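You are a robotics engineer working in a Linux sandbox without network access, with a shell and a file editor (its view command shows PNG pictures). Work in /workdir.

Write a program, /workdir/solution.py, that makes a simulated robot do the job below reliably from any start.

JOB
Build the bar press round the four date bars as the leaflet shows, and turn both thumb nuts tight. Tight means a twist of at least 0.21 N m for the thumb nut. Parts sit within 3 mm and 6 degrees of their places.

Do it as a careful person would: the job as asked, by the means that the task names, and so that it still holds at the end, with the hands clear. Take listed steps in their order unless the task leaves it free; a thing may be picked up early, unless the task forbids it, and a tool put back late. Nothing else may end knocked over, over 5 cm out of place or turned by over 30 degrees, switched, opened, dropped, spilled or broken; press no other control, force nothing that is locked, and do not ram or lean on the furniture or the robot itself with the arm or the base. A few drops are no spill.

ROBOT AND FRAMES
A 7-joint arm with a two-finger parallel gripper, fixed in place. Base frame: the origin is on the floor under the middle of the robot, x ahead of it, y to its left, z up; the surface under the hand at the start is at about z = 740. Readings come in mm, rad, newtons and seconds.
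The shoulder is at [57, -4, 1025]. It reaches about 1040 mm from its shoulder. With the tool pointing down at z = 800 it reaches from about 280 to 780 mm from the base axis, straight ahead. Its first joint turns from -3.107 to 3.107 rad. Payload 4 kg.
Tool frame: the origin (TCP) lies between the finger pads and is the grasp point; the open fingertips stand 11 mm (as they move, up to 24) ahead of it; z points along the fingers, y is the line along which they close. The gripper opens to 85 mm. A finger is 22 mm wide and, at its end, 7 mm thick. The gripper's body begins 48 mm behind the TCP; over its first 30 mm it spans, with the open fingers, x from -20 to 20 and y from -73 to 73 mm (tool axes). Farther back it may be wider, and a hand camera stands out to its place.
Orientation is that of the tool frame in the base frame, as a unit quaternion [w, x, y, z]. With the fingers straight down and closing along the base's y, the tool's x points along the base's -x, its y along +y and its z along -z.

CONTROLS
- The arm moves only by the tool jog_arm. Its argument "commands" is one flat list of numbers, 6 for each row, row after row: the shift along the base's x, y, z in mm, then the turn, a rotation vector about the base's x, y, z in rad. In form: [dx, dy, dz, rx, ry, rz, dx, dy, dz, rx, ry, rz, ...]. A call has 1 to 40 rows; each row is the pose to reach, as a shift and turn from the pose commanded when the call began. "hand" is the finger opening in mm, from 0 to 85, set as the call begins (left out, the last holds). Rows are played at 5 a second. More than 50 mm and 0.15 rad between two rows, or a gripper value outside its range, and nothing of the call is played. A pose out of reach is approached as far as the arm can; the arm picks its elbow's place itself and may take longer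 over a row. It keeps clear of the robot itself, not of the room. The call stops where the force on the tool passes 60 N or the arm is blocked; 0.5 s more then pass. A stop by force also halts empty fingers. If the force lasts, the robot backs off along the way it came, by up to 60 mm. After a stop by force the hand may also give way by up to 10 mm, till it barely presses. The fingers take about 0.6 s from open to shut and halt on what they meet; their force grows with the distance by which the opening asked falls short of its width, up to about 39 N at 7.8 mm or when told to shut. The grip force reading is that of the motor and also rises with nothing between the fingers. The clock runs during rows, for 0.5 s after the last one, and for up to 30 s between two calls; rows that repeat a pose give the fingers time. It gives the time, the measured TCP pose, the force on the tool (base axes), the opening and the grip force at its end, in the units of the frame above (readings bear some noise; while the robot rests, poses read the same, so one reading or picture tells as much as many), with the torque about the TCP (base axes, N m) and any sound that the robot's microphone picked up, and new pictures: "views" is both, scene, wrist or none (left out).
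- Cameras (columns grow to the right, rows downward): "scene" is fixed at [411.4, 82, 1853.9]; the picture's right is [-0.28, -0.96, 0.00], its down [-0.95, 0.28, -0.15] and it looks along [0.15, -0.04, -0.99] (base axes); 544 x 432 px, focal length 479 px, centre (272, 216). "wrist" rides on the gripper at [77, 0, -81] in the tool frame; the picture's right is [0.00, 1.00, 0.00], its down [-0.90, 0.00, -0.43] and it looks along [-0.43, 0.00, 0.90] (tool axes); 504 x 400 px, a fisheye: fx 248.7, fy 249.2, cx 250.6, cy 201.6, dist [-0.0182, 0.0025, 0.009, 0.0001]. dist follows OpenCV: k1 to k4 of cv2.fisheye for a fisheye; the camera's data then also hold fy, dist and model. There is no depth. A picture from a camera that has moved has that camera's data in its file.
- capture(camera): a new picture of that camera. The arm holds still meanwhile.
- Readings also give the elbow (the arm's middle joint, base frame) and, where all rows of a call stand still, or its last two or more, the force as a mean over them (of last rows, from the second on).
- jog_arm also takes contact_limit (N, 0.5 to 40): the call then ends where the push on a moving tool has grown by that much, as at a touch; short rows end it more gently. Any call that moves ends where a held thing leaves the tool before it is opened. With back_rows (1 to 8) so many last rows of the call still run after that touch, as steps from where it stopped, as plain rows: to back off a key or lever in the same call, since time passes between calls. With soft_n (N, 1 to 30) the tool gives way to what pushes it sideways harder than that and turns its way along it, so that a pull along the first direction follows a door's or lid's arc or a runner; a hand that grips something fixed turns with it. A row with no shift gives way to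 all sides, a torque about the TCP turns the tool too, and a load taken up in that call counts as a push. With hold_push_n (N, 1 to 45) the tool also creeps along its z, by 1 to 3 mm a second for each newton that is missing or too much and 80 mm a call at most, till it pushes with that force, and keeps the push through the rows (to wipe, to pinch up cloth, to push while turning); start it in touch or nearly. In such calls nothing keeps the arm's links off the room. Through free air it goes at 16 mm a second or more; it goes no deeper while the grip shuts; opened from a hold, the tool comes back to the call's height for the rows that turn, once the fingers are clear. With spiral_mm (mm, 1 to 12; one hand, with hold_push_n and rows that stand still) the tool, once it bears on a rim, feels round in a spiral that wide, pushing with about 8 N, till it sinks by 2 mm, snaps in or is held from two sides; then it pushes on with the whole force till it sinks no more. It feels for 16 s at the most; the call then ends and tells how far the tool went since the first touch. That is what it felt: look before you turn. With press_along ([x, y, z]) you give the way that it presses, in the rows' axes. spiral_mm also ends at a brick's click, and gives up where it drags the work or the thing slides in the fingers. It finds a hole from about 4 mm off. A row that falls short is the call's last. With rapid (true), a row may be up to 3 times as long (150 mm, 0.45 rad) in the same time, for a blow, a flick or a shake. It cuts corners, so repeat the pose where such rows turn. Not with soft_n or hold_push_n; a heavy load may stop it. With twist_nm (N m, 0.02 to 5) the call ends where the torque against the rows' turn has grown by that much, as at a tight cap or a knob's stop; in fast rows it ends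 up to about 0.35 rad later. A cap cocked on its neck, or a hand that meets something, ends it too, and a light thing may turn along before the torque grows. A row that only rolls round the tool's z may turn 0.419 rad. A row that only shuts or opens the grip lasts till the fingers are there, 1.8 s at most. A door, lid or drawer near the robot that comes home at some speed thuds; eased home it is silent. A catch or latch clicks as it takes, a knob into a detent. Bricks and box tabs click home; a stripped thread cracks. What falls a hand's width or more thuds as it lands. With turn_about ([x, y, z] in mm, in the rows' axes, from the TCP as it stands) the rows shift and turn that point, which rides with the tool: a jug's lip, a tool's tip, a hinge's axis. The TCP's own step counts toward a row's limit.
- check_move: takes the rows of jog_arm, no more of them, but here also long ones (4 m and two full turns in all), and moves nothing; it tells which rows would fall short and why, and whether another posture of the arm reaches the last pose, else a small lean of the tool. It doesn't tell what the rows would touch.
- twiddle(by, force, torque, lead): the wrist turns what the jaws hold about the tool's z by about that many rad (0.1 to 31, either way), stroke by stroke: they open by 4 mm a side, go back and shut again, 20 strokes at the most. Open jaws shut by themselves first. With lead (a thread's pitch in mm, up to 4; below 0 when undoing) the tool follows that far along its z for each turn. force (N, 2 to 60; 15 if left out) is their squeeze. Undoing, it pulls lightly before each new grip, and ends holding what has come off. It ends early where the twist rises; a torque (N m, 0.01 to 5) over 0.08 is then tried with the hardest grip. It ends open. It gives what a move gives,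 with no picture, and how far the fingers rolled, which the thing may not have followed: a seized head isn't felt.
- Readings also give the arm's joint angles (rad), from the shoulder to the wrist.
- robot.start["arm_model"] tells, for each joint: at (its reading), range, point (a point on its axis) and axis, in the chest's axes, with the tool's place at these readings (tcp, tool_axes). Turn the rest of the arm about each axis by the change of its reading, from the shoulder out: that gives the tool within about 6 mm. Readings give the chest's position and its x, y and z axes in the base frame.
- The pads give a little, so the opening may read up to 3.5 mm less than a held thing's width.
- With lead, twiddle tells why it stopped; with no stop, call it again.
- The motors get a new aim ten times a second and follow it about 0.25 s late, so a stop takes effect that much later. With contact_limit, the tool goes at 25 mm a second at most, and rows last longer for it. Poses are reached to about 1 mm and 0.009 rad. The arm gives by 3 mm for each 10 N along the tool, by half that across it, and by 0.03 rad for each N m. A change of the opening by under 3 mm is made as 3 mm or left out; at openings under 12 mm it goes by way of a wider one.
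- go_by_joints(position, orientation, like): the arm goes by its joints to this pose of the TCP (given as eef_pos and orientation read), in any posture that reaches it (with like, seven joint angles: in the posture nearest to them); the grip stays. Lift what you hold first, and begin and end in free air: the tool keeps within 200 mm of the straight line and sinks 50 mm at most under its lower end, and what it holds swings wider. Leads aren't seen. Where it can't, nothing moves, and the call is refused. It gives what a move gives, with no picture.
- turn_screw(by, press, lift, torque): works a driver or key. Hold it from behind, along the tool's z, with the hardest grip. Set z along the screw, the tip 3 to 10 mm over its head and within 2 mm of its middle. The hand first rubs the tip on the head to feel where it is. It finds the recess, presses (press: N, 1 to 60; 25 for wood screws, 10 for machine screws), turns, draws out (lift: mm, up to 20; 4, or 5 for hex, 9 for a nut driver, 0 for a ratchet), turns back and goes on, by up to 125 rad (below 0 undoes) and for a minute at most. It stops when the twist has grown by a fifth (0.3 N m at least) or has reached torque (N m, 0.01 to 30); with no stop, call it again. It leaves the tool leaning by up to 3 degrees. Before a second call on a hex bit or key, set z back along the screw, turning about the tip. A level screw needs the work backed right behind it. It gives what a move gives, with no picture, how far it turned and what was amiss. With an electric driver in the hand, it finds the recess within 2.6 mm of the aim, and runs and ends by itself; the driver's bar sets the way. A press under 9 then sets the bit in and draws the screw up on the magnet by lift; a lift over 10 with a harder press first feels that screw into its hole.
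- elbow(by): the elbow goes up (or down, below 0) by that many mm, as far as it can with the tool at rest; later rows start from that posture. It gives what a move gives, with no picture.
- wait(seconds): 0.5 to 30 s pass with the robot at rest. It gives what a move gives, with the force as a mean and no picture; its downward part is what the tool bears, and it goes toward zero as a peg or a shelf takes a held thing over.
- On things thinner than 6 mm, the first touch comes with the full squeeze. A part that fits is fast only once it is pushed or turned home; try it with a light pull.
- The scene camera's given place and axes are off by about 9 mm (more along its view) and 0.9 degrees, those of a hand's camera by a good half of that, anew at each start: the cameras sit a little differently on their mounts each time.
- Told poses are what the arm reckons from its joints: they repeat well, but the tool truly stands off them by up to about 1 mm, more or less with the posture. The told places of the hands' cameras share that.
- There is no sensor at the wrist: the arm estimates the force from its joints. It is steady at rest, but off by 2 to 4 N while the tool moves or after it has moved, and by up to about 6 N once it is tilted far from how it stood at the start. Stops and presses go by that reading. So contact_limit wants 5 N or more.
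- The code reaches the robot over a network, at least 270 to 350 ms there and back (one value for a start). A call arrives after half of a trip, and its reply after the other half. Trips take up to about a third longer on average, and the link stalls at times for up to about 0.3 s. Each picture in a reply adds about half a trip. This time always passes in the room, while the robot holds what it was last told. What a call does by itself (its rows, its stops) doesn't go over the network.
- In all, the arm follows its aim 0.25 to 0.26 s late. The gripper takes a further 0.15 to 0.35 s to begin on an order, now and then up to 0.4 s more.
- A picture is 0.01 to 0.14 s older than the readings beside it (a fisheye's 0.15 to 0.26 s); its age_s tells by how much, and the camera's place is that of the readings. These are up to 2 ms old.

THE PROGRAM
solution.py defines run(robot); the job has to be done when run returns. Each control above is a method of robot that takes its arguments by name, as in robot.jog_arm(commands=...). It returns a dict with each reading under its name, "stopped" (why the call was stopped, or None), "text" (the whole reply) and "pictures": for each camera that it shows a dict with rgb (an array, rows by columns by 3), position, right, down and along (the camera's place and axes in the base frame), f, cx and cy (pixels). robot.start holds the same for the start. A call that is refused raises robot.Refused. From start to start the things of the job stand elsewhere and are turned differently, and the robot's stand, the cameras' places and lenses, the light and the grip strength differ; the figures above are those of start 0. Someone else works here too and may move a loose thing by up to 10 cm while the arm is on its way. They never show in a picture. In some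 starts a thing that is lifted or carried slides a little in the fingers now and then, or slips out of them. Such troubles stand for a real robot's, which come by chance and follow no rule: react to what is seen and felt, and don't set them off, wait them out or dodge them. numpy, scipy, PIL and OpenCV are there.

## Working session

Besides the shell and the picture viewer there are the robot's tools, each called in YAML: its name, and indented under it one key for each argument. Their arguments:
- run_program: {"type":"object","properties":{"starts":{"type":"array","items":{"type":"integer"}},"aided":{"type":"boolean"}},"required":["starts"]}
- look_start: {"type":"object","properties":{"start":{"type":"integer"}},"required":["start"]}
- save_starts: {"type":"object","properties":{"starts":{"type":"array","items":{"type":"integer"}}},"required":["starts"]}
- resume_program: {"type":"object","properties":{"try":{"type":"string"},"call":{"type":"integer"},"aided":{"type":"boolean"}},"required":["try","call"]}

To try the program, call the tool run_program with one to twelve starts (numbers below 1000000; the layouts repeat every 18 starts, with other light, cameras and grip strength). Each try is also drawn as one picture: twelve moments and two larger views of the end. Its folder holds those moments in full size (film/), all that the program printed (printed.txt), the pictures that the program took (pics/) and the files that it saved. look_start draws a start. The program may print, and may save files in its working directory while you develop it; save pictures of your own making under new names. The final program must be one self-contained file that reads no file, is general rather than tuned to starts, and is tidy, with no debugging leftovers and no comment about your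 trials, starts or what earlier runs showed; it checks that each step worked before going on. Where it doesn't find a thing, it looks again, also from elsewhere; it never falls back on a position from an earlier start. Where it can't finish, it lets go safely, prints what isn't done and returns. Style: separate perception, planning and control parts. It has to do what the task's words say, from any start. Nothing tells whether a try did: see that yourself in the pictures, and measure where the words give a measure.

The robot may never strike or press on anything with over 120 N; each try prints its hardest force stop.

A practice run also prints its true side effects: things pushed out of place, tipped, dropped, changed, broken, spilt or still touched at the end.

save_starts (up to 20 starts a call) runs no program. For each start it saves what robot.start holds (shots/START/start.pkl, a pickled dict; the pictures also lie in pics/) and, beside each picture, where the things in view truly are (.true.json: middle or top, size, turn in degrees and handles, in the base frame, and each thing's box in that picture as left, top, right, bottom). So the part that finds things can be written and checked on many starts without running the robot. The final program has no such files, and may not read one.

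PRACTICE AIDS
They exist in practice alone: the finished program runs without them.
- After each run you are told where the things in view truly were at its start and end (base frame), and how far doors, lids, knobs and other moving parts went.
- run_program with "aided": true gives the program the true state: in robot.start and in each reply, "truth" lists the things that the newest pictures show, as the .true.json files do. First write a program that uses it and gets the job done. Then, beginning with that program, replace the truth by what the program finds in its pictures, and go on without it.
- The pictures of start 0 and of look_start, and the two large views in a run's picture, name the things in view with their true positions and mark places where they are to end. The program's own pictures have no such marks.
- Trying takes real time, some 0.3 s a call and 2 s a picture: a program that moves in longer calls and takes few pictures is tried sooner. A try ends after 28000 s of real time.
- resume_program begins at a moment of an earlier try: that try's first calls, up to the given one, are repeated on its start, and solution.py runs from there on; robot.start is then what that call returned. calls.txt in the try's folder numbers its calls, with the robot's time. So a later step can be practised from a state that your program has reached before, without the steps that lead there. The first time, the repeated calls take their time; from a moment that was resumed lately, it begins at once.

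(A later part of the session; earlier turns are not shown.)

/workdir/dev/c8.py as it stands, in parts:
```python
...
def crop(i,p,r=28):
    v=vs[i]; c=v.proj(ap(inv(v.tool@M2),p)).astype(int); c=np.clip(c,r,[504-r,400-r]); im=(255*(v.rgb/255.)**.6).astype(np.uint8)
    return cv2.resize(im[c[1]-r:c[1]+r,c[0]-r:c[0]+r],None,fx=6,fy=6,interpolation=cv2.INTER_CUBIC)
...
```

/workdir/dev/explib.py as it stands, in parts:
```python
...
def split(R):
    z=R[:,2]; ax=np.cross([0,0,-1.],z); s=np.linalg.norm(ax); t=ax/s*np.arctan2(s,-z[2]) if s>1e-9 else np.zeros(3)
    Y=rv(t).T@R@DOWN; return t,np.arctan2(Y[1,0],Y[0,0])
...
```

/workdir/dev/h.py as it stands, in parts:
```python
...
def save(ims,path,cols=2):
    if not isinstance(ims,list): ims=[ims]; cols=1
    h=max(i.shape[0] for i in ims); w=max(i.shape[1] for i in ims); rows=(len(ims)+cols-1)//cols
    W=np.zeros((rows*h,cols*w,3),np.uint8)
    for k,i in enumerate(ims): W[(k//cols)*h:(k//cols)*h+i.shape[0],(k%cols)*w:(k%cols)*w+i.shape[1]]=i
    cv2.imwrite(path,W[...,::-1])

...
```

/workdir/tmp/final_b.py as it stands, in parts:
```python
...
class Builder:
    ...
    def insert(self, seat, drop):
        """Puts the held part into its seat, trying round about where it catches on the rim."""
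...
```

run_program:
  starts: [178,179,180,181,182,183,184,185]

```text
start 178: the program ran to its end; ended at 1908 s after 528 calls; force stops 0; side effects: none; picture: runs/032_start178/film.png
truly, at the start (base frame, mm): press base middle [597.0, 8.0, 791.0], turned -124.0 degrees; grooved wall middle [737.0, 325.0, 762.0], turned -89.0 degrees; grooved wall middle [784.0, 326.0, 762.0], turned 91.0 degrees; parting plate middle [652.0, 411.0, 764.0], turned -89.0 degrees; parting plate middle [653.0, 367.0, 764.0], turned -89.0 degrees; parting plate middle [654.0, 323.0, 764.0], turned -89.0 degrees; parting plate middle [655.0, 279.0, 764.0], turned -89.0 degrees; parting plate middle [656.0, 235.0, 764.0], turned -89.0 degrees; date bar middle [533.0, 419.0, 758.0], turned 34.0 degrees; pressing block middle [539.0, -193.0, 765.0], turned -90.0 degrees; date bar middle [540.0, 349.0, 758.0], turned -89.0 degrees; pressing block middle [539.0, -251.0, 765.0], turned -90.0 degrees; date bar middle [542.0, 293.0, 758.0], turned -89.0 degrees; pressing block middle [539.0, -309.0, 765.0], turned -90.0 degrees; date bar middle [543.0, 237.0, 758.0], turned -89.0 degrees; pressing block middle [517.0, -400.0, 765.0], turned 144.0 degrees
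truly, at the end (base frame, mm): press base middle [597.0, 8.0, 791.0], turned -124.0 degrees; grooved wall middle [557.0, 35.0, 765.0], turned -124.0 degrees; grooved wall middle [637.0, -19.0, 765.0], turned 56.0 degrees; parting plate middle [636.0, 66.0, 767.0], turned -124.0 degrees; parting plate middle [558.0, -50.0, 767.0], turned -124.0 degrees; parting plate middle [617.0, 37.0, 767.0], turned -124.0 degrees; parting plate middle [597.0, 8.0, 767.0], turned -124.0 degrees; parting plate middle [578.0, -21.0, 767.0], turned -124.0 degrees; pressing block middle [567.0, -36.0, 788.0], turned -124.0 degrees; pressing block middle [587.0, -7.0, 788.0], turned -124.0 degrees; pressing block middle [607.0, 23.0, 788.0], turned -124.0 degrees; pressing block middle [627.0, 52.0, 788.0], turned -124.0 degrees; press bridge middle [597.0, 8.0, 812.0], turned 56.0 degrees; spacer collar middle [537.0, -81.0, 825.0], turned -43.0 degrees; thumb nut middle [658.0, 97.0, 840.0], turned -51.0 degrees; thumb nut middle [536.0, -81.0, 840.0], turned 30.0 degrees
the block doesn't sit in its place; looking again
The press is built and both nuts are tight.

start 179: the program ran to its end; ended at 1577 s after 474 calls; force stops 0; side effects: none; picture: runs/032_start179/film.png
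truly, at the start (base frame, mm): press base middle [585.0, 67.0, 791.0], turned 46.0 degrees; grooved wall middle [691.0, 370.0, 762.0], turned -90.0 degrees; grooved wall middle [738.0, 370.0, 762.0], turned 90.0 degrees; parting plate middle [608.0, 458.0, 764.0], turned -90.0 degrees; parting plate middle [608.0, 414.0, 764.0], turned -90.0 degrees; parting plate middle [608.0, 370.0, 764.0], turned -90.0 degrees; parting plate middle [608.0, 326.0, 764.0], turned -90.0 degrees; parting plate middle [608.0, 282.0, 764.0], turned -90.0 degrees; date bar middle [495.0, 454.0, 758.0], turned -90.0 degrees; pressing block middle [498.0, -133.0, 765.0], turned -90.0 degrees; date bar middle [546.0, 509.0, 755.0], turned 75.0 degrees; pressing block middle [498.0, -191.0, 765.0], turned -90.0 degrees; date bar middle [489.0, 371.0, 758.0], turned -24.0 degrees; pressing block middle [498.0, -249.0, 765.0], turned -90.0 degrees; date bar middle [495.0, 286.0, 758.0], turned -90.0 degrees; pressing block middle [497.0, -342.0, 765.0], turned 159.0 degrees
truly, at the end (base frame, mm): press base middle [585.0, 67.0, 791.0], turned 46.0 degrees; grooved wall middle [550.0, 100.0, 765.0], turned -134.0 degrees; grooved wall middle [620.0, 34.0, 765.0], turned 46.0 degrees; parting plate middle [633.0, 118.0, 767.0], turned -133.0 degrees; parting plate middle [537.0, 16.0, 767.0], turned -133.0 degrees; parting plate middle [609.0, 93.0, 767.0], turned -134.0 degrees; parting plate middle [584.0, 67.0, 767.0], turned -134.0 degrees; parting plate middle [561.0, 42.0, 767.0], turned -134.0 degrees; pressing block middle [548.0, 29.0, 788.0], turned -133.0 degrees; pressing block middle [573.0, 55.0, 788.0], turned -134.0 degrees; pressing block middle [596.0, 79.0, 788.0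], turned -134.0 degrees; date bar middle [574.0, 54.0, 761.0], turned -134.0 degrees; pressing block middle [621.0, 105.0, 788.0], turned -133.0 degrees; press bridge middle [584.0, 68.0, 812.0], turned 46.0 degrees; spacer collar middle [659.0, 146.0, 825.0], turned -118.0 degrees; spacer collar middle [510.0, -10.0, 826.0], turned -72.0 degrees
the wall was moved; looking again
The press is built and both nuts are tight.

start 180: the program ran to its end; ended at 1880 s after 529 calls; force stops 0; side effects: none; picture: runs/032_start180/film.png
truly, at the start (base frame, mm): press base middle [671.0, 44.0, 791.0], turned 167.0 degrees; grooved wall middle [741.0, 320.0, 762.0], turned -90.0 degrees; grooved wall middle [788.0, 320.0, 762.0], turned 90.0 degrees; parting plate middle [658.0, 408.0, 764.0], turned -90.0 degrees; parting plate middle [658.0, 364.0, 764.0], turned -90.0 degrees; parting plate middle [658.0, 320.0, 764.0], turned -90.0 degrees; parting plate middle [658.0, 276.0, 764.0], turned -90.0 degrees; parting plate middle [658.0, 232.0, 764.0], turned -90.0 degrees; date bar middle [548.0, 443.0, 758.0], turned -55.0 degrees; pressing block middle [537.0, -181.0, 765.0], turned -86.0 degrees; date bar middle [545.0, 348.0, 758.0], turned -90.0 degrees; pressing block middle [541.0, -239.0, 765.0], turned -86.0 degrees; date bar middle [545.0, 292.0, 758.0], turned -90.0 degrees; pressing block middle [491.0, -286.0, 765.0], turned -87.0 degrees; date bar middle [545.0, 236.0, 758.0], turned -90.0 degrees; pressing block middle [578.0, -401.0, 763.0], turned 109.0 degrees
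truly, at the end (base frame, mm): press base middle [655.0, 46.0, 791.0], turned 168.0 degrees; grooved wall middle [665.0, 93.0, 765.0], turned 168.0 degrees; grooved wall middle [645.0, -1.0, 765.0], turned -12.0 degrees; parting plate middle [724.0, 32.0, 767.0], turned -12.0 degrees; parting plate middle [586.0, 60.0, 767.0], turned -12.0 degrees; parting plate middle [690.0, 38.0, 767.0], turned -12.0 degrees; parting plate middle [656.0, 46.0, 767.0], turned -12.0 degrees; parting plate middle [621.0, 53.0, 767.0], turned -12.0 degrees; pressing block middle [603.0, 57.0, 788.0], turned -12.0 degrees; pressing block middle [672.0, 42.0, 788.0], turned -12.0 degrees; pressing block middle [637.0, 49.0, 788.0], turned -12.0 degrees; pressing block middle [708.0, 36.0, 788.0], turned 168.0 degrees; press bridge middle [655.0, 45.0, 812.0], turned -12.0 degrees; spacer collar middle [550.0, 68.0, 825.0], turned -54.0 degrees; spacer collar middle [761.0, 24.0, 826.0], turned 92.0 degrees; thumb nut middle [761.0, 24.0, 840.0], turned 109.0 degrees
the fingers didn't get round the wall; looking again
the fingers didn't get round the wall; looking again
the arm was stopped on its way: stopped in row 10: the held thing left the tool; the commanded pose is now the measured one; looking again
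The press is built and both nuts are tight.

start 181: the program ran to its end; ended at 1760 s after 526 calls; force stops 0; side effects: none; picture: runs/032_start181/film.png
truly, at the start (base frame, mm): press base middle [672.0, 34.0, 791.0], turned -22.0 degrees; grooved wall middle [741.0, 370.0, 762.0], turned -90.0 degrees; grooved wall middle [788.0, 370.0, 762.0], turned 90.0 degrees; parting plate middle [658.0, 458.0, 764.0], turned -90.0 degrees; parting plate middle [658.0, 414.0, 764.0], turned -90.0 degrees; parting plate middle [658.0, 370.0, 764.0], turned -90.0 degrees; parting plate middle [658.0, 326.0, 764.0], turned -90.0 degrees; parting plate middle [658.0, 282.0, 764.0], turned -90.0 degrees; date bar middle [531.0, 518.0, 755.0], turned 122.0 degrees; pressing block middle [548.0, -133.0, 765.0], turned -90.0 degrees; date bar middle [545.0, 398.0, 758.0], turned -90.0 degrees; pressing block middle [548.0, -191.0, 765.0], turned -90.0 degrees; date bar middle [562.0, 308.0, 758.0], turned 156.0 degrees; pressing block middle [548.0, -249.0, 765.0], turned -90.0 degrees; date bar middle [706.0, 505.0, 755.0], turned -81.0 degrees; pressing block middle [510.0, -331.0, 765.0], turned 52.0 degrees
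truly, at the end (base frame, mm): press base middle [661.0, 36.0, 791.0], turned -20.0 degrees; grooved wall middle [677.0, 81.0, 765.0], turned 160.0 degrees; grooved wall middle [645.0, -10.0, 765.0], turned -20.0 degrees; parting plate middle [596.0, 60.0, 767.0], turned -20.0 degrees; parting plate middle [727.0, 12.0, 767.0], turned -19.0 degrees; parting plate middle [662.0, 36.0, 767.0], turned -20.0 degrees; parting plate middle [695.0, 24.0, 767.0], turned -20.0 degrees; parting plate middle [628.0, 47.0, 767.0], turned -20.0 degrees; pressing block middle [611.0, 54.0, 788.0], turned -20.0 degrees; pressing block middle [677.0, 30.0, 788.0], turned -20.0 degrees; pressing block middle [645.0, 42.0, 788.0], turned -19.0 degrees; pressing block middle [711.0, 17.0, 788.0], turned 161.0 degrees; press bridge middle [662.0, 36.0, 812.0], turned -20.0 degrees; spacer collar middle [763.0, -1.0, 825.0], turned -78.0 degrees; thumb nut middle [763.0, -1.0, 839.0], turned -96.0 degrees; thumb nut middle [560.0, 73.0, 840.0], turned 133.0 degrees
The press is built and both nuts are tight.

start 182: the program ran to its end; ended at 1678 s after 492 calls; force stops 0; side effects: none; picture: runs/032_start182/film.png
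truly, at the start (base frame, mm): press base middle [468.0, 94.0, 791.0], turned -150.0 degrees; grooved wall middle [591.0, 370.0, 762.0], turned -90.0 degrees; grooved wall middle [638.0, 370.0, 762.0], turned 90.0 degrees; parting plate middle [508.0, 458.0, 764.0], turned -90.0 degrees; parting plate middle [508.0, 414.0, 764.0], turned -90.0 degrees; parting plate middle [508.0, 370.0, 764.0], turned -90.0 degrees; parting plate middle [508.0, 326.0, 764.0], turned -90.0 degrees; parting plate middle [508.0, 282.0, 764.0], turned -90.0 degrees; date bar middle [410.0, 422.0, 758.0], turned -89.0 degrees; pressing block middle [398.0, -133.0, 765.0], turned -90.0 degrees; date bar middle [471.0, 520.0, 750.0], turned 103.0 degrees; pressing block middle [398.0, -191.0, 765.0], turned -90.0 degrees; date bar middle [395.0, 342.0, 758.0], turned -90.0 degrees; pressing block middle [420.0, -246.0, 765.0], turned 89.0 degrees; date bar middle [395.0, 286.0, 758.0], turned -90.0 degrees; pressing block middle [385.0, -340.0, 765.0], turned -177.0 degrees
truly, at the end (base frame, mm): press base middle [468.0, 94.0, 791.0], turned -151.0 degrees; grooved wall middle [445.0, 136.0, 765.0], turned -150.0 degrees; grooved wall middle [492.0, 52.0, 765.0], turned 29.0 degrees; parting plate middle [530.0, 129.0, 767.0], turned -151.0 degrees; parting plate middle [408.0, 60.0, 767.0], turned -151.0 degrees; parting plate middle [500.0, 111.0, 767.0], turned -151.0 degrees; parting plate middle [469.0, 94.0, 767.0], turned -151.0 degrees; parting plate middle [438.0, 77.0, 767.0], turned -151.0 degrees; pressing block middle [422.0, 68.0, 788.0], turned -150.0 degrees; pressing block middle [453.0, 86.0, 788.0], turned -150.0 degrees; pressing block middle [483.0, 103.0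, 788.0], turned 29.0 degrees; pressing block middle [515.0, 119.0, 788.0], turned -151.0 degrees; press bridge middle [469.0, 94.0, 812.0], turned 30.0 degrees; spacer collar middle [562.0, 147.0, 825.0], turned -50.0 degrees; spacer collar middle [374.0, 40.0, 826.0], turned 99.0 degrees; thumb nut middle [374.0, 41.0, 840.0], turned 137.0 degrees
The press is built and both nuts are tight.

start 183: the program ran to its end; ended at 1615 s after 480 calls; force stops 0; side effects: none; picture: runs/032_start183/film.png
truly, at the start (base frame, mm): press base middle [471.0, 87.0, 791.0], turned -54.0 degrees; grooved wall middle [598.0, 350.0, 762.0], turned -94.0 degrees; grooved wall middle [638.0, 370.0, 762.0], turned 90.0 degrees; parting plate middle [508.0, 458.0, 764.0], turned -90.0 degrees; parting plate middle [508.0, 414.0, 764.0], turned -90.0 degrees; parting plate middle [508.0, 370.0, 764.0], turned -90.0 degrees; parting plate middle [508.0, 326.0, 764.0], turned -90.0 degrees; parting plate middle [508.0, 282.0, 764.0], turned -90.0 degrees; date bar middle [406.0, 436.0, 758.0], turned 97.0 degrees; pressing block middle [394.0, -164.0, 765.0], turned -86.0 degrees; date bar middle [437.0, 517.0, 750.0], turned 89.0 degrees; pressing block middle [361.0, -230.0, 765.0], turned 108.0 degrees; date bar middle [395.0, 342.0, 758.0], turned -90.0 degrees; pressing block middle [402.0, -280.0, 765.0], turned -86.0 degrees; date bar middle [395.0, 286.0, 758.0], turned -90.0 degrees; pressing block middle [406.0, -338.0, 765.0], turned -86.0 degrees
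truly, at the end (base frame, mm): press base middle [471.0, 87.0, 791.0], turned -54.0 degrees; grooved wall middle [510.0, 115.0, 765.0], turned 126.0 degrees; grooved wall middle [432.0, 59.0, 765.0], turned -54.0 degrees; parting plate middle [512.0, 30.0, 767.0], turned -54.0 degrees; parting plate middle [431.0, 144.0, 767.0], turned -54.0 degrees; parting plate middle [492.0, 59.0, 767.0], turned -55.0 degrees; parting plate middle [471.0, 88.0, 767.0], turned -54.0 degrees; parting plate middle [451.0, 116.0, 767.0], turned -54.0 degrees; pressing block middle [440.0, 130.0, 788.0], turned -54.0 degrees; pressing block middle [460.0, 100.0, 788.0], turned 126.0 degrees; pressing block middle [481.0, 74.0, 788.0], turned -54.0 degrees; pressing block middle [502.0, 45.0, 788.0], turned -55.0 degrees; press bridge middle [471.0, 86.0, 812.0], turned -55.0 degrees; spacer collar middle [534.0, 0.0, 826.0], turned -69.0 degrees; spacer collar middle [407.0, 174.0, 825.0], turned -32.0 degrees; thumb nut middle [408.0, 175.0, 839.0], turned -137.0 degrees
The press is built and both nuts are tight.

start 184: the program ran to its end; ended at 1575 s after 473 calls; force stops 0; side effects: none; picture: runs/032_start184/film.png
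truly, at the start (base frame, mm): press base middle [530.0, 0.0, 791.0], turned 10.0 degrees; grooved wall middle [641.0, 320.0, 762.0], turned -90.0 degrees; grooved wall middle [688.0, 320.0, 762.0], turned 90.0 degrees; parting plate middle [558.0, 408.0, 764.0], turned -90.0 degrees; parting plate middle [558.0, 364.0, 764.0], turned -90.0 degrees; parting plate middle [558.0, 320.0, 764.0], turned -90.0 degrees; parting plate middle [558.0, 276.0, 764.0], turned -90.0 degrees; parting plate middle [558.0, 232.0, 764.0], turned -90.0 degrees; date bar middle [456.0, 420.0, 758.0], turned -31.0 degrees; pressing block middle [448.0, -183.0, 765.0], turned -90.0 degrees; date bar middle [445.0, 348.0, 758.0], turned -90.0 degrees; pressing block middle [448.0, -241.0, 765.0], turned -90.0 degrees; date bar middle [445.0, 292.0, 758.0], turned -90.0 degrees; pressing block middle [448.0, -299.0, 765.0], turned -90.0 degrees; date bar middle [445.0, 236.0, 758.0], turned -90.0 degrees; pressing block middle [448.0, -357.0, 765.0], turned -90.0 degrees
truly, at the end (base frame, mm): press base middle [530.0, 0.0, 791.0], turned 10.0 degrees; grooved wall middle [522.0, 48.0, 765.0], turned -170.0 degrees; grooved wall middle [539.0, -47.0, 765.0], turned 10.0 degrees; parting plate middle [600.0, 12.0, 767.0], turned -170.0 degrees; parting plate middle [462.0, -11.0, 767.0], turned -170.0 degrees; parting plate middle [565.0, 6.0, 767.0], turned -170.0 degrees; parting plate middle [530.0, 0.0, 767.0], turned -170.0 degrees; parting plate middle [496.0, -6.0, 767.0], turned -170.0 degrees; pressing block middle [479.0, -10.0, 788.0], turned -170.0 degrees; pressing block middle [583.0, 11.0, 788.0], turned -170.0 degrees; pressing block middle [548.0, 4.0, 788.0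], turned -170.0 degrees; pressing block middle [514.0, -3.0, 788.0], turned -170.0 degrees; press bridge middle [530.0, 2.0, 812.0], turned 10.0 degrees; spacer collar middle [637.0, 21.0, 824.0], turned -108.0 degrees; thumb nut middle [637.0, 19.0, 839.0], turned -24.0 degrees; press leaflet middle [866.0, 56.0, 873.0], turned -92.0 degrees
The press is built and both nuts are tight.

start 185: the program ran to its end; ended at 1556 s after 471 calls; force stops 0; side effects: none; picture: runs/032_start185/film.png
truly, at the start (base frame, mm): press base middle [574.0, 21.0, 791.0], turned 172.0 degrees; grooved wall middle [691.0, 320.0, 762.0], turned -90.0 degrees; grooved wall middle [735.0, 280.0, 762.0], turned -92.0 degrees; parting plate middle [608.0, 408.0, 764.0], turned -90.0 degrees; parting plate middle [608.0, 364.0, 764.0], turned -90.0 degrees; parting plate middle [608.0, 320.0, 764.0], turned -90.0 degrees; parting plate middle [608.0, 276.0, 764.0], turned -90.0 degrees; parting plate middle [608.0, 232.0, 764.0], turned -90.0 degrees; date bar middle [495.0, 404.0, 758.0], turned -90.0 degrees; pressing block middle [503.0, -187.0, 765.0], turned -91.0 degrees; date bar middle [495.0, 348.0, 758.0], turned -90.0 degrees; pressing block middle [484.0, -248.0, 765.0], turned 70.0 degrees; date bar middle [475.0, 302.0, 758.0], turned 87.0 degrees; pressing block middle [501.0, -303.0, 765.0], turned -91.0 degrees; date bar middle [495.0, 236.0, 758.0], turned -90.0 degrees; pressing block middle [538.0, -380.0, 765.0], turned -34.0 degrees
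truly, at the end (base frame, mm): press base middle [574.0, 21.0, 791.0], turned 172.0 degrees; grooved wall middle [581.0, 69.0, 765.0], turned 172.0 degrees; grooved wall middle [567.0, -27.0, 765.0], turned -8.0 degrees; parting plate middle [644.0, 11.0, 767.0], turned -8.0 degrees; parting plate middle [505.0, 32.0, 767.0], turned -8.0 degrees; parting plate middle [609.0, 16.0, 767.0], turned -8.0 degrees; parting plate middle [574.0, 21.0, 767.0], turned -8.0 degrees; parting plate middle [540.0, 27.0, 767.0], turned -8.0 degrees; pressing block middle [591.0, 18.0, 788.0], turned -8.0 degrees; pressing block middle [522.0, 30.0, 788.0], turned 171.0 degrees; pressing block middle [627.0, 14.0, 788.0], turned -9.0 degrees; pressing block middle [556.0, 23.0, 788.0], turned 173.0 degrees; press bridge middle [574.0, 22.0, 812.0], turned -8.0 degrees; spacer collar middle [681.0, 6.0, 826.0], turned -95.0 degrees; spacer collar middle [468.0, 36.0, 825.0], turned -67.0 degrees; thumb nut middle [467.0, 37.0, 839.0], turned -39.0 degrees
The press is built and both nuts are tight.
```

```bash
cd /workdir; md5sum solution.py tmp/final_b.py; cat mont.py | head -30; cat nn.sh pr.sh; ls runs/032_start178 runs/032_start178/film; ls runs/032_start178/pics | tail -6; ls dev | tr '\n' ' '
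```

```text
c9729a885e217ed0910061ba29d32341  solution.py
c9729a885e217ed0910061ba29d32341  tmp/final_b.py
import sys
from PIL import Image, ImageDraw
def mont(files,out,cols=2,scale=1.6):
    ims=[Image.open(f).convert('RGB') for f in files]
    w=int(max(i.width for i in ims)*scale); h=int(max(i.height for i in ims)*scale)
    rows=(len(ims)+cols-1)//cols
    W=Image.new('RGB',(w*cols,h*rows))
    for k,(im,f) in enumerate(zip(ims,files)):
        im=im.resize((int(im.width*scale),int(im.height*scale)),Image.LANCZOS)
        ImageDraw.Draw(im).text((3,3),f.split('/')[-1],fill=(255,255,0))
        W.paste(im,((k%cols)*w,(k//cols)*h))
    W.save(out)
if __name__=='__main__':
    mont(sys.argv[4:],sys.argv[1],int(sys.argv[2]),float(sys.argv[3]))
#!/bin/bash
# nn.sh run from to [all]: notes between calls
f=$(ls -d /workdir/runs/$1*/notes.txt | head -1)
awk -v a=${2:-0} -v b=${3:-99999} -v all=${4:-} '{n=$1; gsub(/[\[\]]/,"",n); if(n+0>=a && n+0<=b && (all!="" || $0 ~ /^\[/)) print}' $f | sed 's/  */ /g; s/\[ /[/g; s/ \]/]/g; s/.views.: .wrist./W/; s/.contact_limit./cl/' | cut -c1-${W:-190}
#!/bin/bash
d=${1:-$(ls -d /workdir/runs/*/ | tail -1)}; echo $d
sed -e 's/ None \[\]//' -e 's/the force on the tool changed by as much as was asked; the commanded pose now lies on the row.s line, as far along as the tool got/CONTACT/g' $d/printed.txt | cut -c1-${W:-420}; tail -1 $d/calls.txt
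runs/032_start178:
calls.txt
film
film.png
pics
printed.txt
solution.py

runs/032_start178/film:
00_0s.png
01_58s.png
02_116s.png
03_193s.png
04_301s.png
05_462s.png
06_637s.png
07_877s.png
08_1079s.png
09_1353s.png
10_1589s.png
11_1908s.png
583_wrist.json
583_wrist.png
588_wrist.json
588_wrist.png
589_wrist.json
589_wrist.png
c1.py c2.py c3.py c4.py c5.py c6.py c7.py c8.py cal3.pkl cal4.pkl cal5.pkl cal6.pkl dbg.py dims.py drops.txt dv.py e1.py e2.py e3.py e4.py e5.py e6.py e60.py e61.py e62.py e7.py e8.py e90.py e91.py e92.py e93.py e94.py e_roll.py ed.py exp.py exp1.py explib.py h.py jj.py k1.pkl k1.py k2.py k3.py m1.py sc.py t1.py t10.py t11.py t12.py t13.py t14.py t15.py t16.py t2.py t20.py t21.py t22.py t23.py t24.py t25.py t26.py t27.py t28.py t29.py t3.py t30.py t31.py t32.py t33.py t34.py t4.py t40.py t41.py t5.py t50.py t51.py t52.py t53.py t54.py t55.py t56.py t6.py t60.py t61.py t62.py t63.py t64.py t65.py t66.py t67.py t68.py t69.py t7.py t70.py t71.py t72.py t73.py t74.py t75.py t76.py t77.py t78.py t79.py t8.py t9.py v.py 
```

View /workdir/runs/032_start178/film.png

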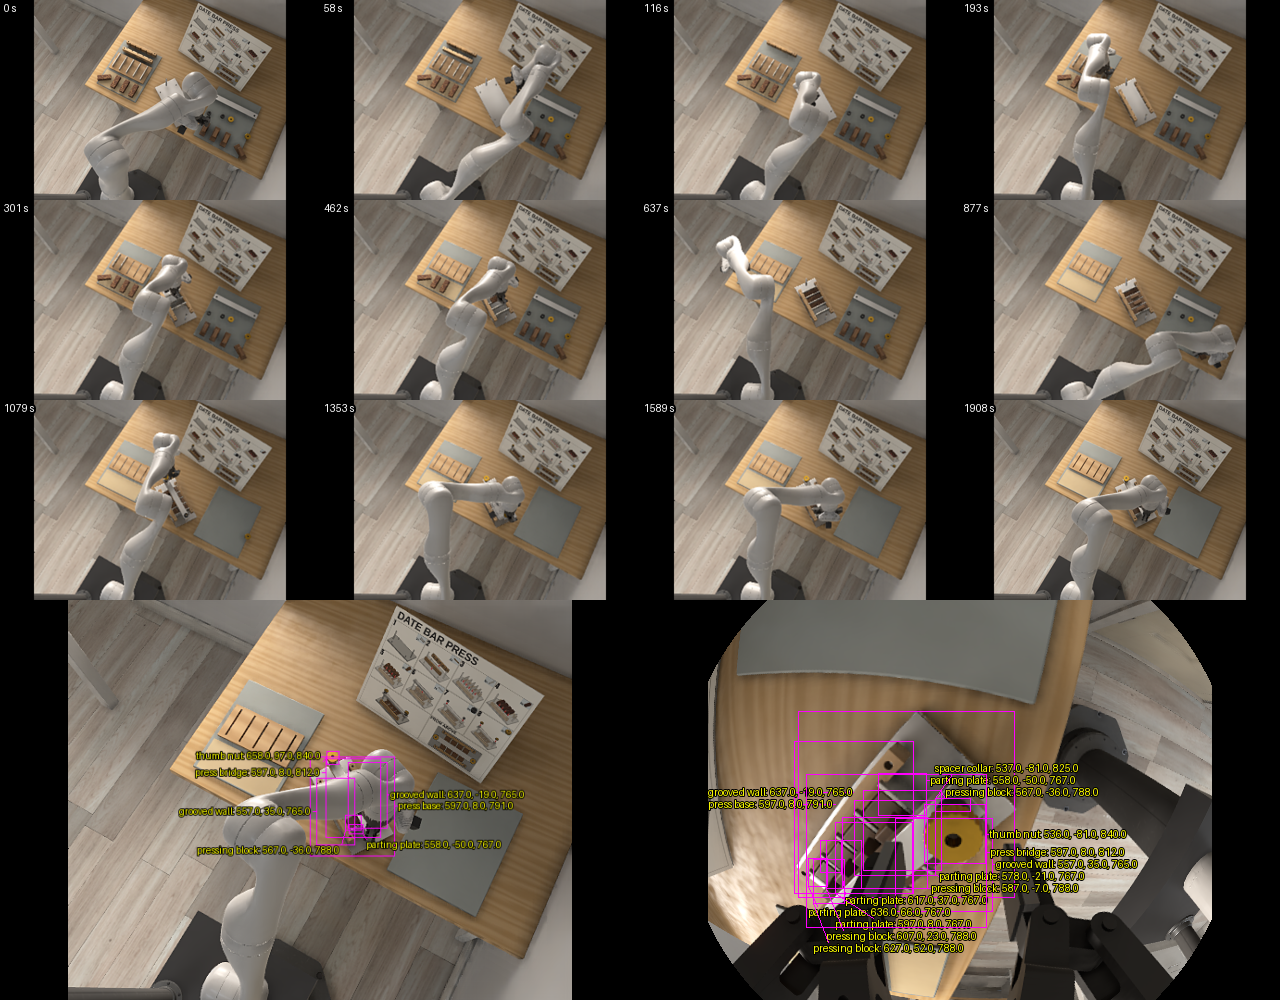

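```bash
cd /workdir; cat > dev/nutsheet.py <<'EOF'
import glob, sys, numpy as np, cv2
from PIL import Image, ImageDraw
runs=['031_start177']+[f'032_start{s}' for s in range(178,186)]
S=300
for name,part in (('a',runs[:5]),('b',runs[5:])):
    W=Image.new('RGB',(4*S,len(part)*S))
    for r,run in enumerate(part):
        fs=sorted(glob.glob(f'runs/{run}/pics/*_wrist.png'))[-4:]
        for c,f in enumerate(fs):
            im=Image.open(f).convert('RGB'); a=np.array(im); hsv=cv2.cvtColor(a,cv2.COLOR_RGB2HSV)
            m=((hsv[...,0]>15)&(hsv[...,0]<35)&(hsv[...,1]>175)&(hsv[...,2]>70)).astype(np.uint8)
            m=cv2.morphologyEx(m,cv2.MORPH_OPEN,np.ones((5,5),np.uint8))
            n,l,st,ce=cv2.connectedComponentsWithStats(m)
            x,y=ce[1+np.argmax(st[1:,4])] if n>1 else (250,220)
            t=im.crop((int(x-75),int(y-75),int(x+75),int(y+75))).resize((S,S),Image.LANCZOS)
            ImageDraw.Draw(t).text((3,3),run[-3:]+' '+f.split('/')[-1][:3],fill=(255,0,0)); W.paste(t,(c*S,r*S))
    W.save(f'tmp/nuts_{name}.png')
EOF
python3 dev/nutsheet.py; for s in 178 179 180 181 182 183 184 185; do echo "== $s twiddles: $(grep -c twiddle runs/032_start$s/calls.txt)"; cmp runs/032_start$s/solution.py solution.py; done; python3 mont.py tmp/ends.png 4 0.62 $(for s in 178 179 180 181 182 183 184 185; do ls runs/032_start$s/film/11_*; done)
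```

```text
== 178 twiddles: 23
== 179 twiddles: 12
== 180 twiddles: 14
== 181 twiddles: 17
== 182 twiddles: 17
== 183 twiddles: 17
== 184 twiddles: 14
== 185 twiddles: 12
```

View /workdir/tmp/nuts_a.png

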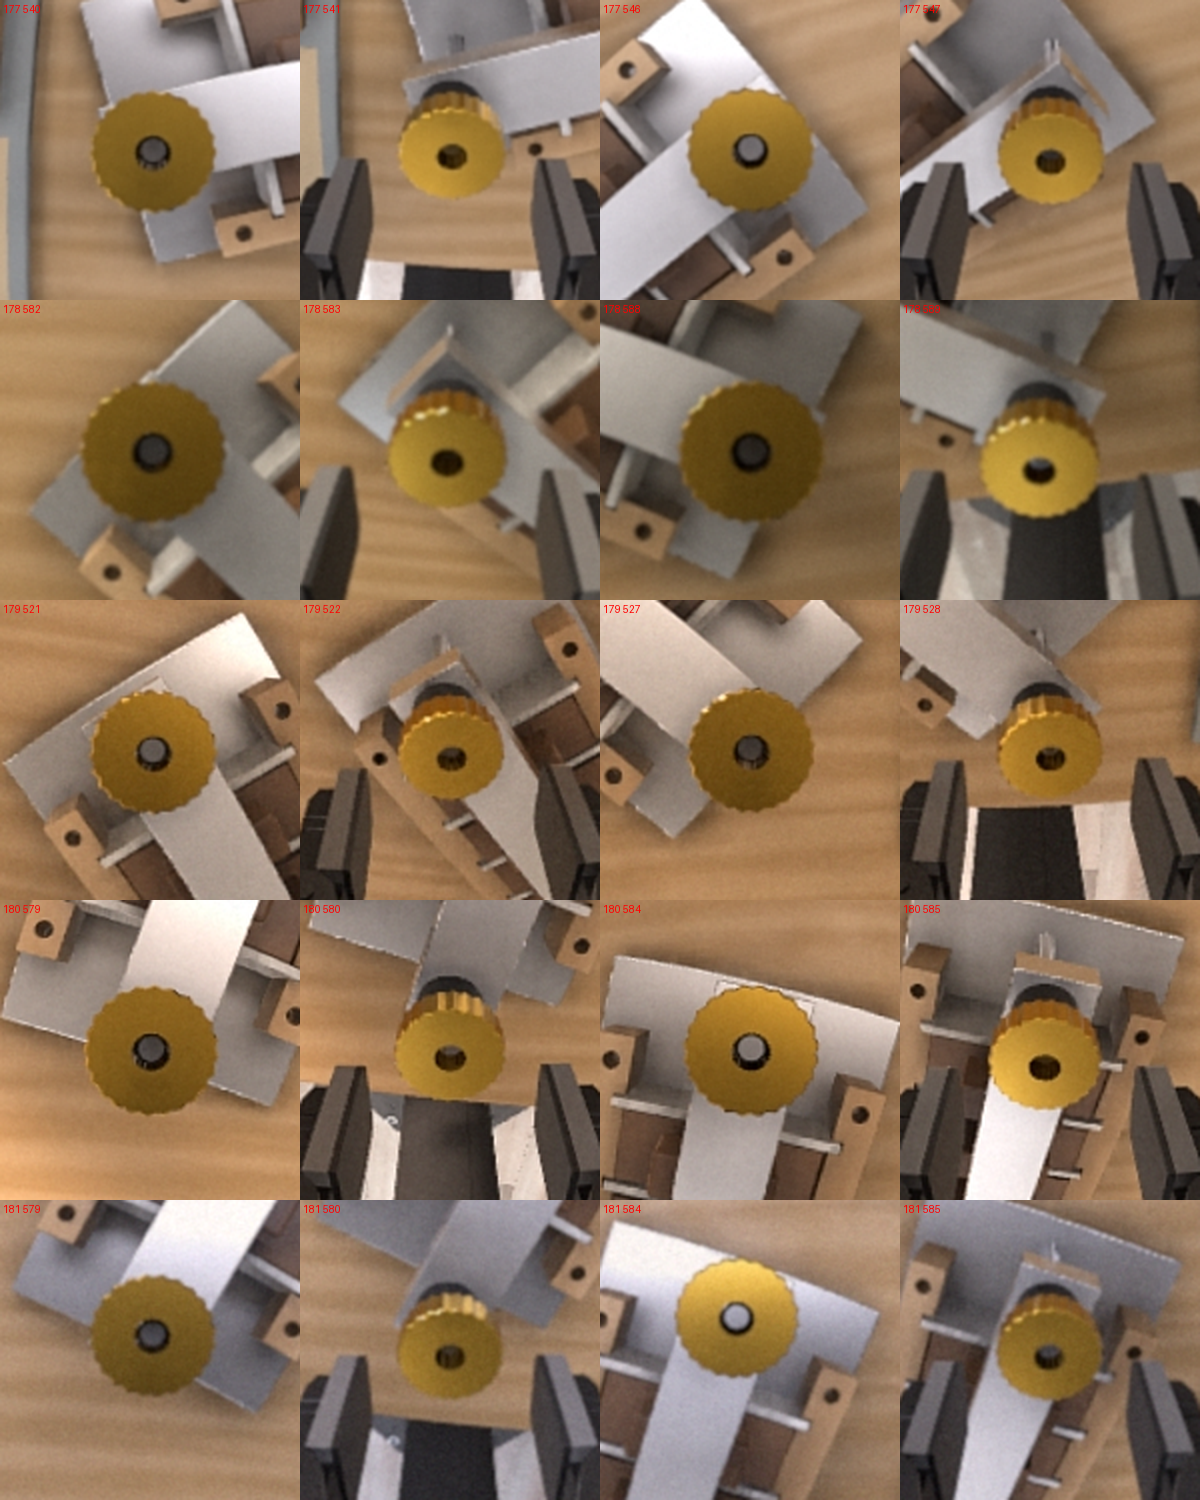

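View /workdir/tmp/nuts_b.png

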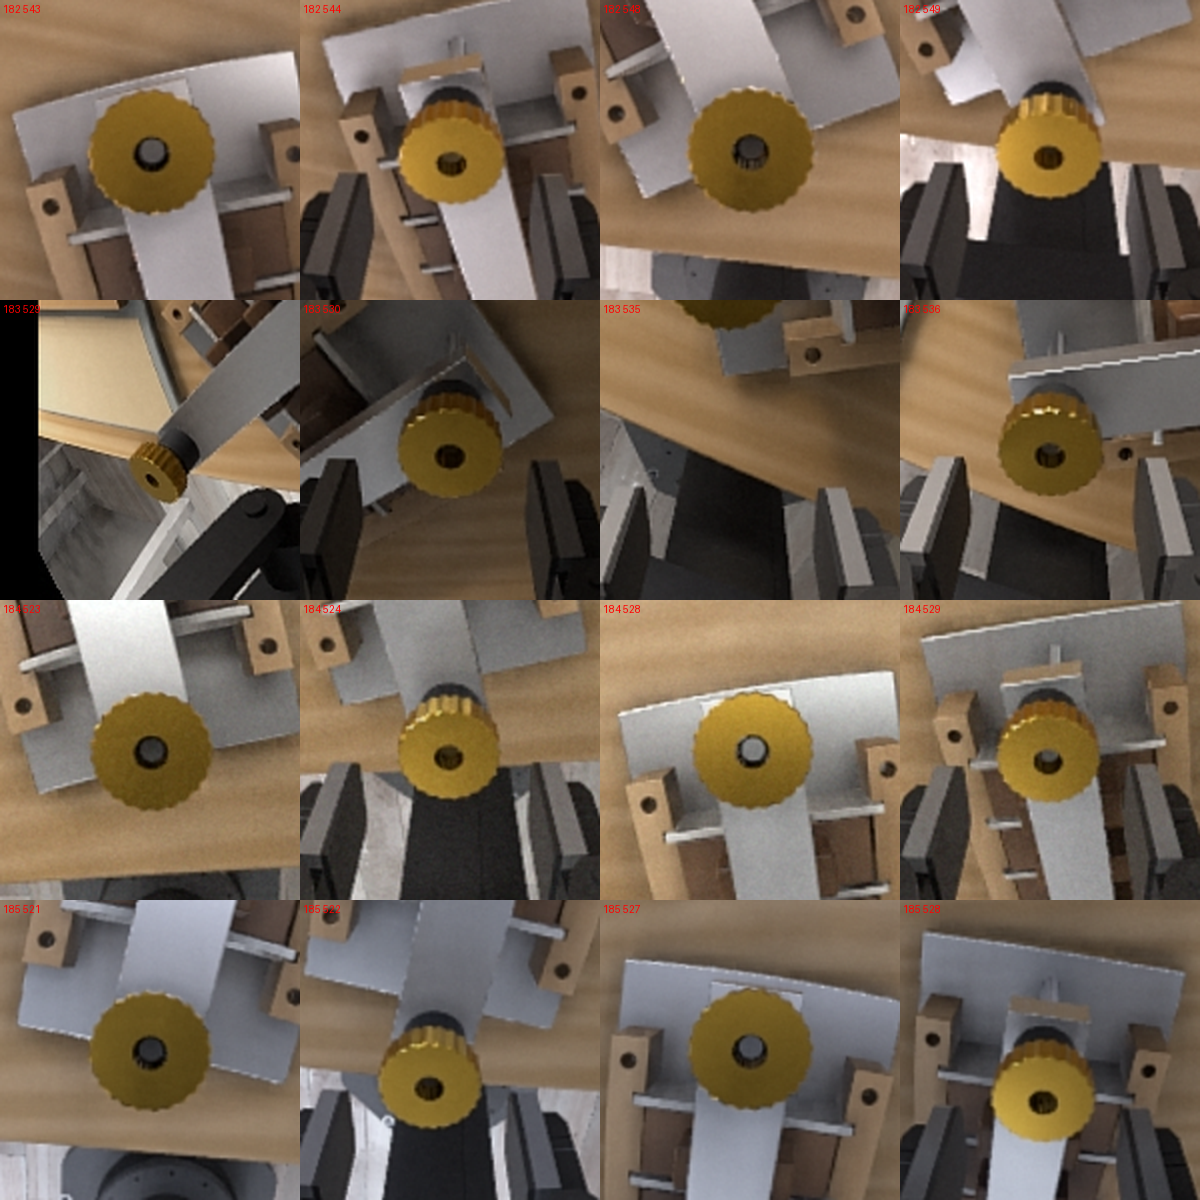

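View /workdir/tmp/ends.png

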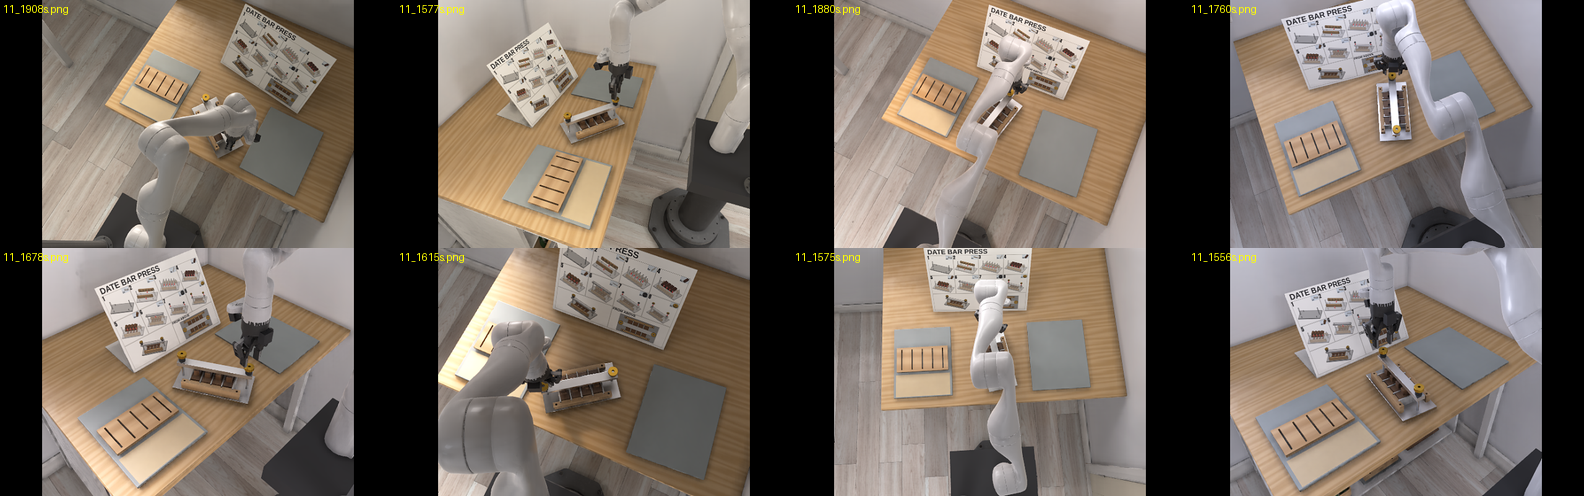

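```bash
cd /workdir; cat > dev/meas.py <<'EOF'
import sys; sys.path.insert(0,'/workdir')
import numpy as np, solution as S
D={178:((597,8,-124),[(557,35,-124),(637,-19,56)],[(636,66,-124),(558,-50,-124),(617,37,-124),(597,8,-124),(578,-21,-124)],[(567,-36,-124),(587,-7,-124),(607,23,-124),(627,52,-124)],[(597,8,56)]),
179:((585,67,46),[(550,100,-134),(620,34,46)],[(633,118,-133),(537,16,-133),(609,93,-134),(584,67,-134),(561,42,-134)],[(548,29,-133),(573,55,-134),(596,79,-134),(621,105,-133)],[(584,68,46)]),
180:((655,46,168),[(665,93,168),(645,-1,-12)],[(724,32,-12),(586,60,-12),(690,38,-12),(656,46,-12),(621,53,-12)],[(603,57,-12),(672,42,-12),(637,49,-12),(708,36,168)],[(655,45,-12)]),
181:((661,36,-20),[(677,81,160),(645,-10,-20)],[(596,60,-20),(727,12,-19),(662,36,-20),(695,24,-20),(628,47,-20)],[(611,54,-20),(677,30,-20),(645,42,-19),(711,17,161)],[(662,36,-20)]),
182:((468,94,-151),[(445,136,-150),(492,52,29)],[(530,129,-151),(408,60,-151),(500,111,-151),(469,94,-151),(438,77,-151)],[(422,68,-150),(453,86,-150),(483,103,29),(515,119,-151)],[(469,94,30)]),
183:((471,87,-54),[(510,115,126),(432,59,-54)],[(512,30,-54),(431,144,-54),(492,59,-55),(471,88,-54),(451,116,-54)],[(440,130,-54),(460,100,126),(481,74,-54),(502,45,-55)],[(471,86,-55)]),
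184:((530,0,10),[(522,48,-170),(539,-47,10)],[(600,12,-170),(462,-11,-170),(565,6,-170),(530,0,-170),(496,-6,-170)],[(479,-10,-170),(583,11,-170),(548,4,-170),(514,-3,-170)],[(530,2,10)]),
185:((574,21,172),[(581,69,172),(567,-27,-8)],[(644,11,-8),(505,32,-8),(609,16,-8),(574,21,-8),(540,27,-8)],[(591,18,-8),(522,30,171),(627,14,-9),(556,23,173)],[(574,22,-8)])}
seats=[[(0,-S.PIN_Y),(0,S.PIN_Y)],[(x,0) for x in S.GROOVES],[(x,0) for x in S.CELLS],[(0,0)]]
print(S.PIN_Y,S.GROOVES,S.CELLS)
for s,(b,*groups) in D.items():
    a=np.radians(b[2]); R=np.array([[np.cos(a),np.sin(a)],[-np.sin(a),np.cos(a)]]); out=[]
    for g,se in zip(groups,seats):
        out.append('%.1fmm/%d°'%(max(min(np.linalg.norm(R@(np.array(p[:2])-b[:2])-q) for q in se) for p in g),max(abs((p[2]-b[2]+90)%180-90) for p in g)))
    print(s,*zip(('wall','plate','block','beam'),out))
EOF
python3 dev/meas.py; echo; grep -n twiddle runs/032_start178/calls.txt | tr '\n' ';'; echo; cat runs/031_start176/printed.txt | head -8; head -75 runs/031_start176/calls.txt | tail -55 | tr '\n' ';'; echo; ls runs/031_start176/pics | grep png | tr '\n' ' ' | cut -c1-900; ls runs/031_start176/film; sed -n 1,40p src/30_camera.py
```

```text
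48.0 (0.0, -35.0, 35.0, -70.0, 70.0) (-17.5, 17.5, -52.5, 52.5)
178 ('wall', '0.3mm/0°') ('plate', '0.6mm/0°') ('block', '0.8mm/0°') ('beam', '0.0mm/0°')
179 ('wall', '0.6mm/0°') ('plate', '1.0mm/1°') ('block', '1.3mm/1°') ('beam', '1.4mm/0°')
180 ('wall', '0.1mm/0°') ('plate', '1.1mm/0°') ('block', '1.9mm/0°') ('beam', '1.0mm/0°')
181 ('wall', '1.0mm/0°') ('plate', '1.1mm/1°') ('block', '1.2mm/1°') ('beam', '1.0mm/0°')
182 ('wall', '0.7mm/1°') ('plate', '1.4mm/0°') ('block', '1.2mm/1°') ('beam', '1.0mm/1°')
183 ('wall', '0.3mm/0°') ('plate', '1.2mm/1°') ('block', '1.4mm/1°') ('beam', '1.0mm/1°')
184 ('wall', '0.8mm/0°') ('plate', '1.5mm/0°') ('block', '2.3mm/0°') ('beam', '2.0mm/0°')
185 ('wall', '0.6mm/0°') ('plate', '1.3mm/0°') ('block', '1.7mm/1°') ('beam', '1.0mm/0°')

407:407 1150.0 s twiddle;408:408 1211.3 s twiddle;409:409 1240.5 s twiddle;429:429 1353.2 s twiddle;430:430 1425.9 s twiddle;438:438 1453.2 s twiddle;443:443 1472.9 s twiddle;449:449 1494.8 s twiddle;454:454 1525.7 s twiddle;459:459 1559.2 s twiddle;464:464 1589.1 s twiddle;470:470 1617.0 s twiddle;475:475 1645.5 s twiddle;480:480 1665.9 s twiddle;485:485 1689.9 s twiddle;490:490 1708.8 s twiddle;495:495 1730.3 s twiddle;501:501 1764.2 s twiddle;506:506 1792.9 s twiddle;512:512 1823.2 s twiddle;517:517 1845.1 s twiddle;522:522 1869.7 s twiddle;527:527 1906.1 s twiddle;
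the wall isn't held as it should be (opening 0.0 mm); looking again
there was no way to take the wall as it lay; looking again
there was no way to take the wall as it lay; looking again
there was no way to take the wall as it lay; looking again
there was no way to take the wall as it lay; looking again
there was no way to take the wall as it lay; looking again
there was no way to take the wall as it lay; looking again
there was no way to take the wall as it lay; looking again
21 89.4 s jog_arm;22 93.7 s jog_arm;23 96.0 s jog_arm;24 97.8 s jog_arm;25 99.6 s jog_arm;26 104.1 s jog_arm;27 108.7 s jog_arm;28 110.7 s jog_arm;29 113.8 s jog_arm;30 115.1 s jog_arm;31 118.3 s jog_arm;32 119.8 s jog_arm;33 121.7 s jog_arm;34 123.6 s jog_arm;35 125.0 s jog_arm;36 127.0 s jog_arm;37 131.8 s jog_arm;38 134.0 s jog_arm;39 137.9 s jog_arm;40 142.1 s jog_arm;41 146.0 s jog_arm;42 148.1 s jog_arm;43 149.9 s jog_arm;44 151.8 s jog_arm;45 153.2 s jog_arm;46 157.5 s jog_arm;47 160.5 s jog_arm;48 163.1 s jog_arm;49 165.9 s jog_arm;50 168.7 s jog_arm;51 171.4 s jog_arm;52 174.1 s jog_arm;53 176.9 s jog_arm;54 181.8 s jog_arm;55 183.5 s jog_arm;56 217.1 s jog_arm;57 219.3 s jog_arm;58 232.7 s jog_arm;59 235.7 s jog_arm;60 238.3 s jog_arm;61 241.1 s jog_arm;62 243.9 s jog_arm;63 246.8 s jog_arm;64 249.4 s jog_arm;65 252.3 s jog_arm;66 257.1 s jog_arm;67 258.9 s jog_arm;68 292.6 s jog_arm;69 294.8 s jog_arm;70 308.4 s jog_arm;71 311.4 s jog_arm;72 314.0 s jog_arm;73 316.8 s jog_arm;74 319.6 s jog_arm;75 322.2 s jog_arm;
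000_scene.png 000_wrist.png 004_wrist.png 005_wrist.png 007_wrist.png 008_wrist.png 010_wrist.png 011_wrist.png 013_wrist.png 014_wrist.png 016_wrist.png 018_wrist.png 019_wrist.png 021_wrist.png 022_wrist.png 024_wrist.png 025_wrist.png 027_wrist.png 029_wrist.png 032_wrist.png 039_wrist.png 040_wrist.png 044_wrist.png 051_wrist.png 052_wrist.png 053_wrist.png 055_wrist.png 057_wrist.png 065_wrist.png 066_wrist.png 068_wrist.png 069_wrist.png 070_wrist.png 071_wrist.png 073_wrist.png 074_wrist.png 075_wrist.png 077_wrist.png 078_wrist.png 080_wrist.png 081_wrist.png 083_wrist.png 084_wrist.png 085_wrist.png 086_wrist.png 087_wrist.png 089_wrist.png 090_wrist.png 091_wrist.png 092_wrist.png 093_wrist.png 095_wrist.png 096_wrist.png 098_wrist.png 099_wrist.png 100_wrist.png 101_wrist.png 102_wrist.png 103_wrist.png 105_wrist.png 106_wrist.png 107_wrist.png 108_wrist.png 110_wrist.png 111_
00_0s.png
01_26s.png
02_53s.png
03_109s.png
04_142s.png
05_182s.png
06_293s.png
07_389s.png
08_549s.png
09_786s.png
10_1047s.png
11_1276s.png
# ======================================================================================================
# Perception: the hand camera
# ======================================================================================================

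def tones(light):
    """Log brightness, red against green and green against blue, from linear RGB."""
    red, green, blue = np.moveaxis(np.log(255 * np.maximum(light, 0) ** (1 / 2.2) + 8), -1, 0)
    return np.stack([(red + green + blue) / 3, red - green, green - blue], -1)


def likeness(colour, tone):
    """How much these tones, taken relative to the table's wood, look like the colour: 0 to 1."""
    bright = tone[..., 0]
    warm = 1 + 1.55 * tone[..., 1] + 2.05 * tone[..., 2]  # 0 for grey, 1 for wood
    red = 0.8 * tone[..., 1] - 0.6 * tone[..., 2]
    if colour == "grey":
        return ramp(warm, 0.7, 0.4) * ramp(bright, -1.0, -0.6)
    if colour == "white":
        return ramp(warm, 0.75, 0.45) * ramp(bright, -0.8, 0.25)
    if colour == "black":
        return ramp(warm, 0.7, 0.4) * ramp(bright, -0.3, -0.7)
    if colour == "brass":
        return ramp(red, -0.05, -0.13)
    if colour == "brown":
        return ramp(red, 0.025, 0.055) * ramp(warm, 0.25, 0.5) * ramp(bright, 0.15, -0.1)
    return ramp(warm, 0.4, 0.65) * ramp(np.abs(red), 0.065, 0.035)


def edge_strength(step):
    """How clear an edge with this step in tone is: 0 to 1."""
    square = (step ** 2) @ np.array([1.0, 2.5, 2.5], np.float32)
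    return square / (square + 0.08 ** 2)


def picture_axes(picture):
    return Rotation.from_matrix(np.column_stack([picture[k] for k in ("right", "down", "along")])).as_matrix()


def tool_place(reply):
    return pose(reply["eef_pos"], Rotation.from_quat(np.roll(reply["orientation"], -1)).as_matrix())
```

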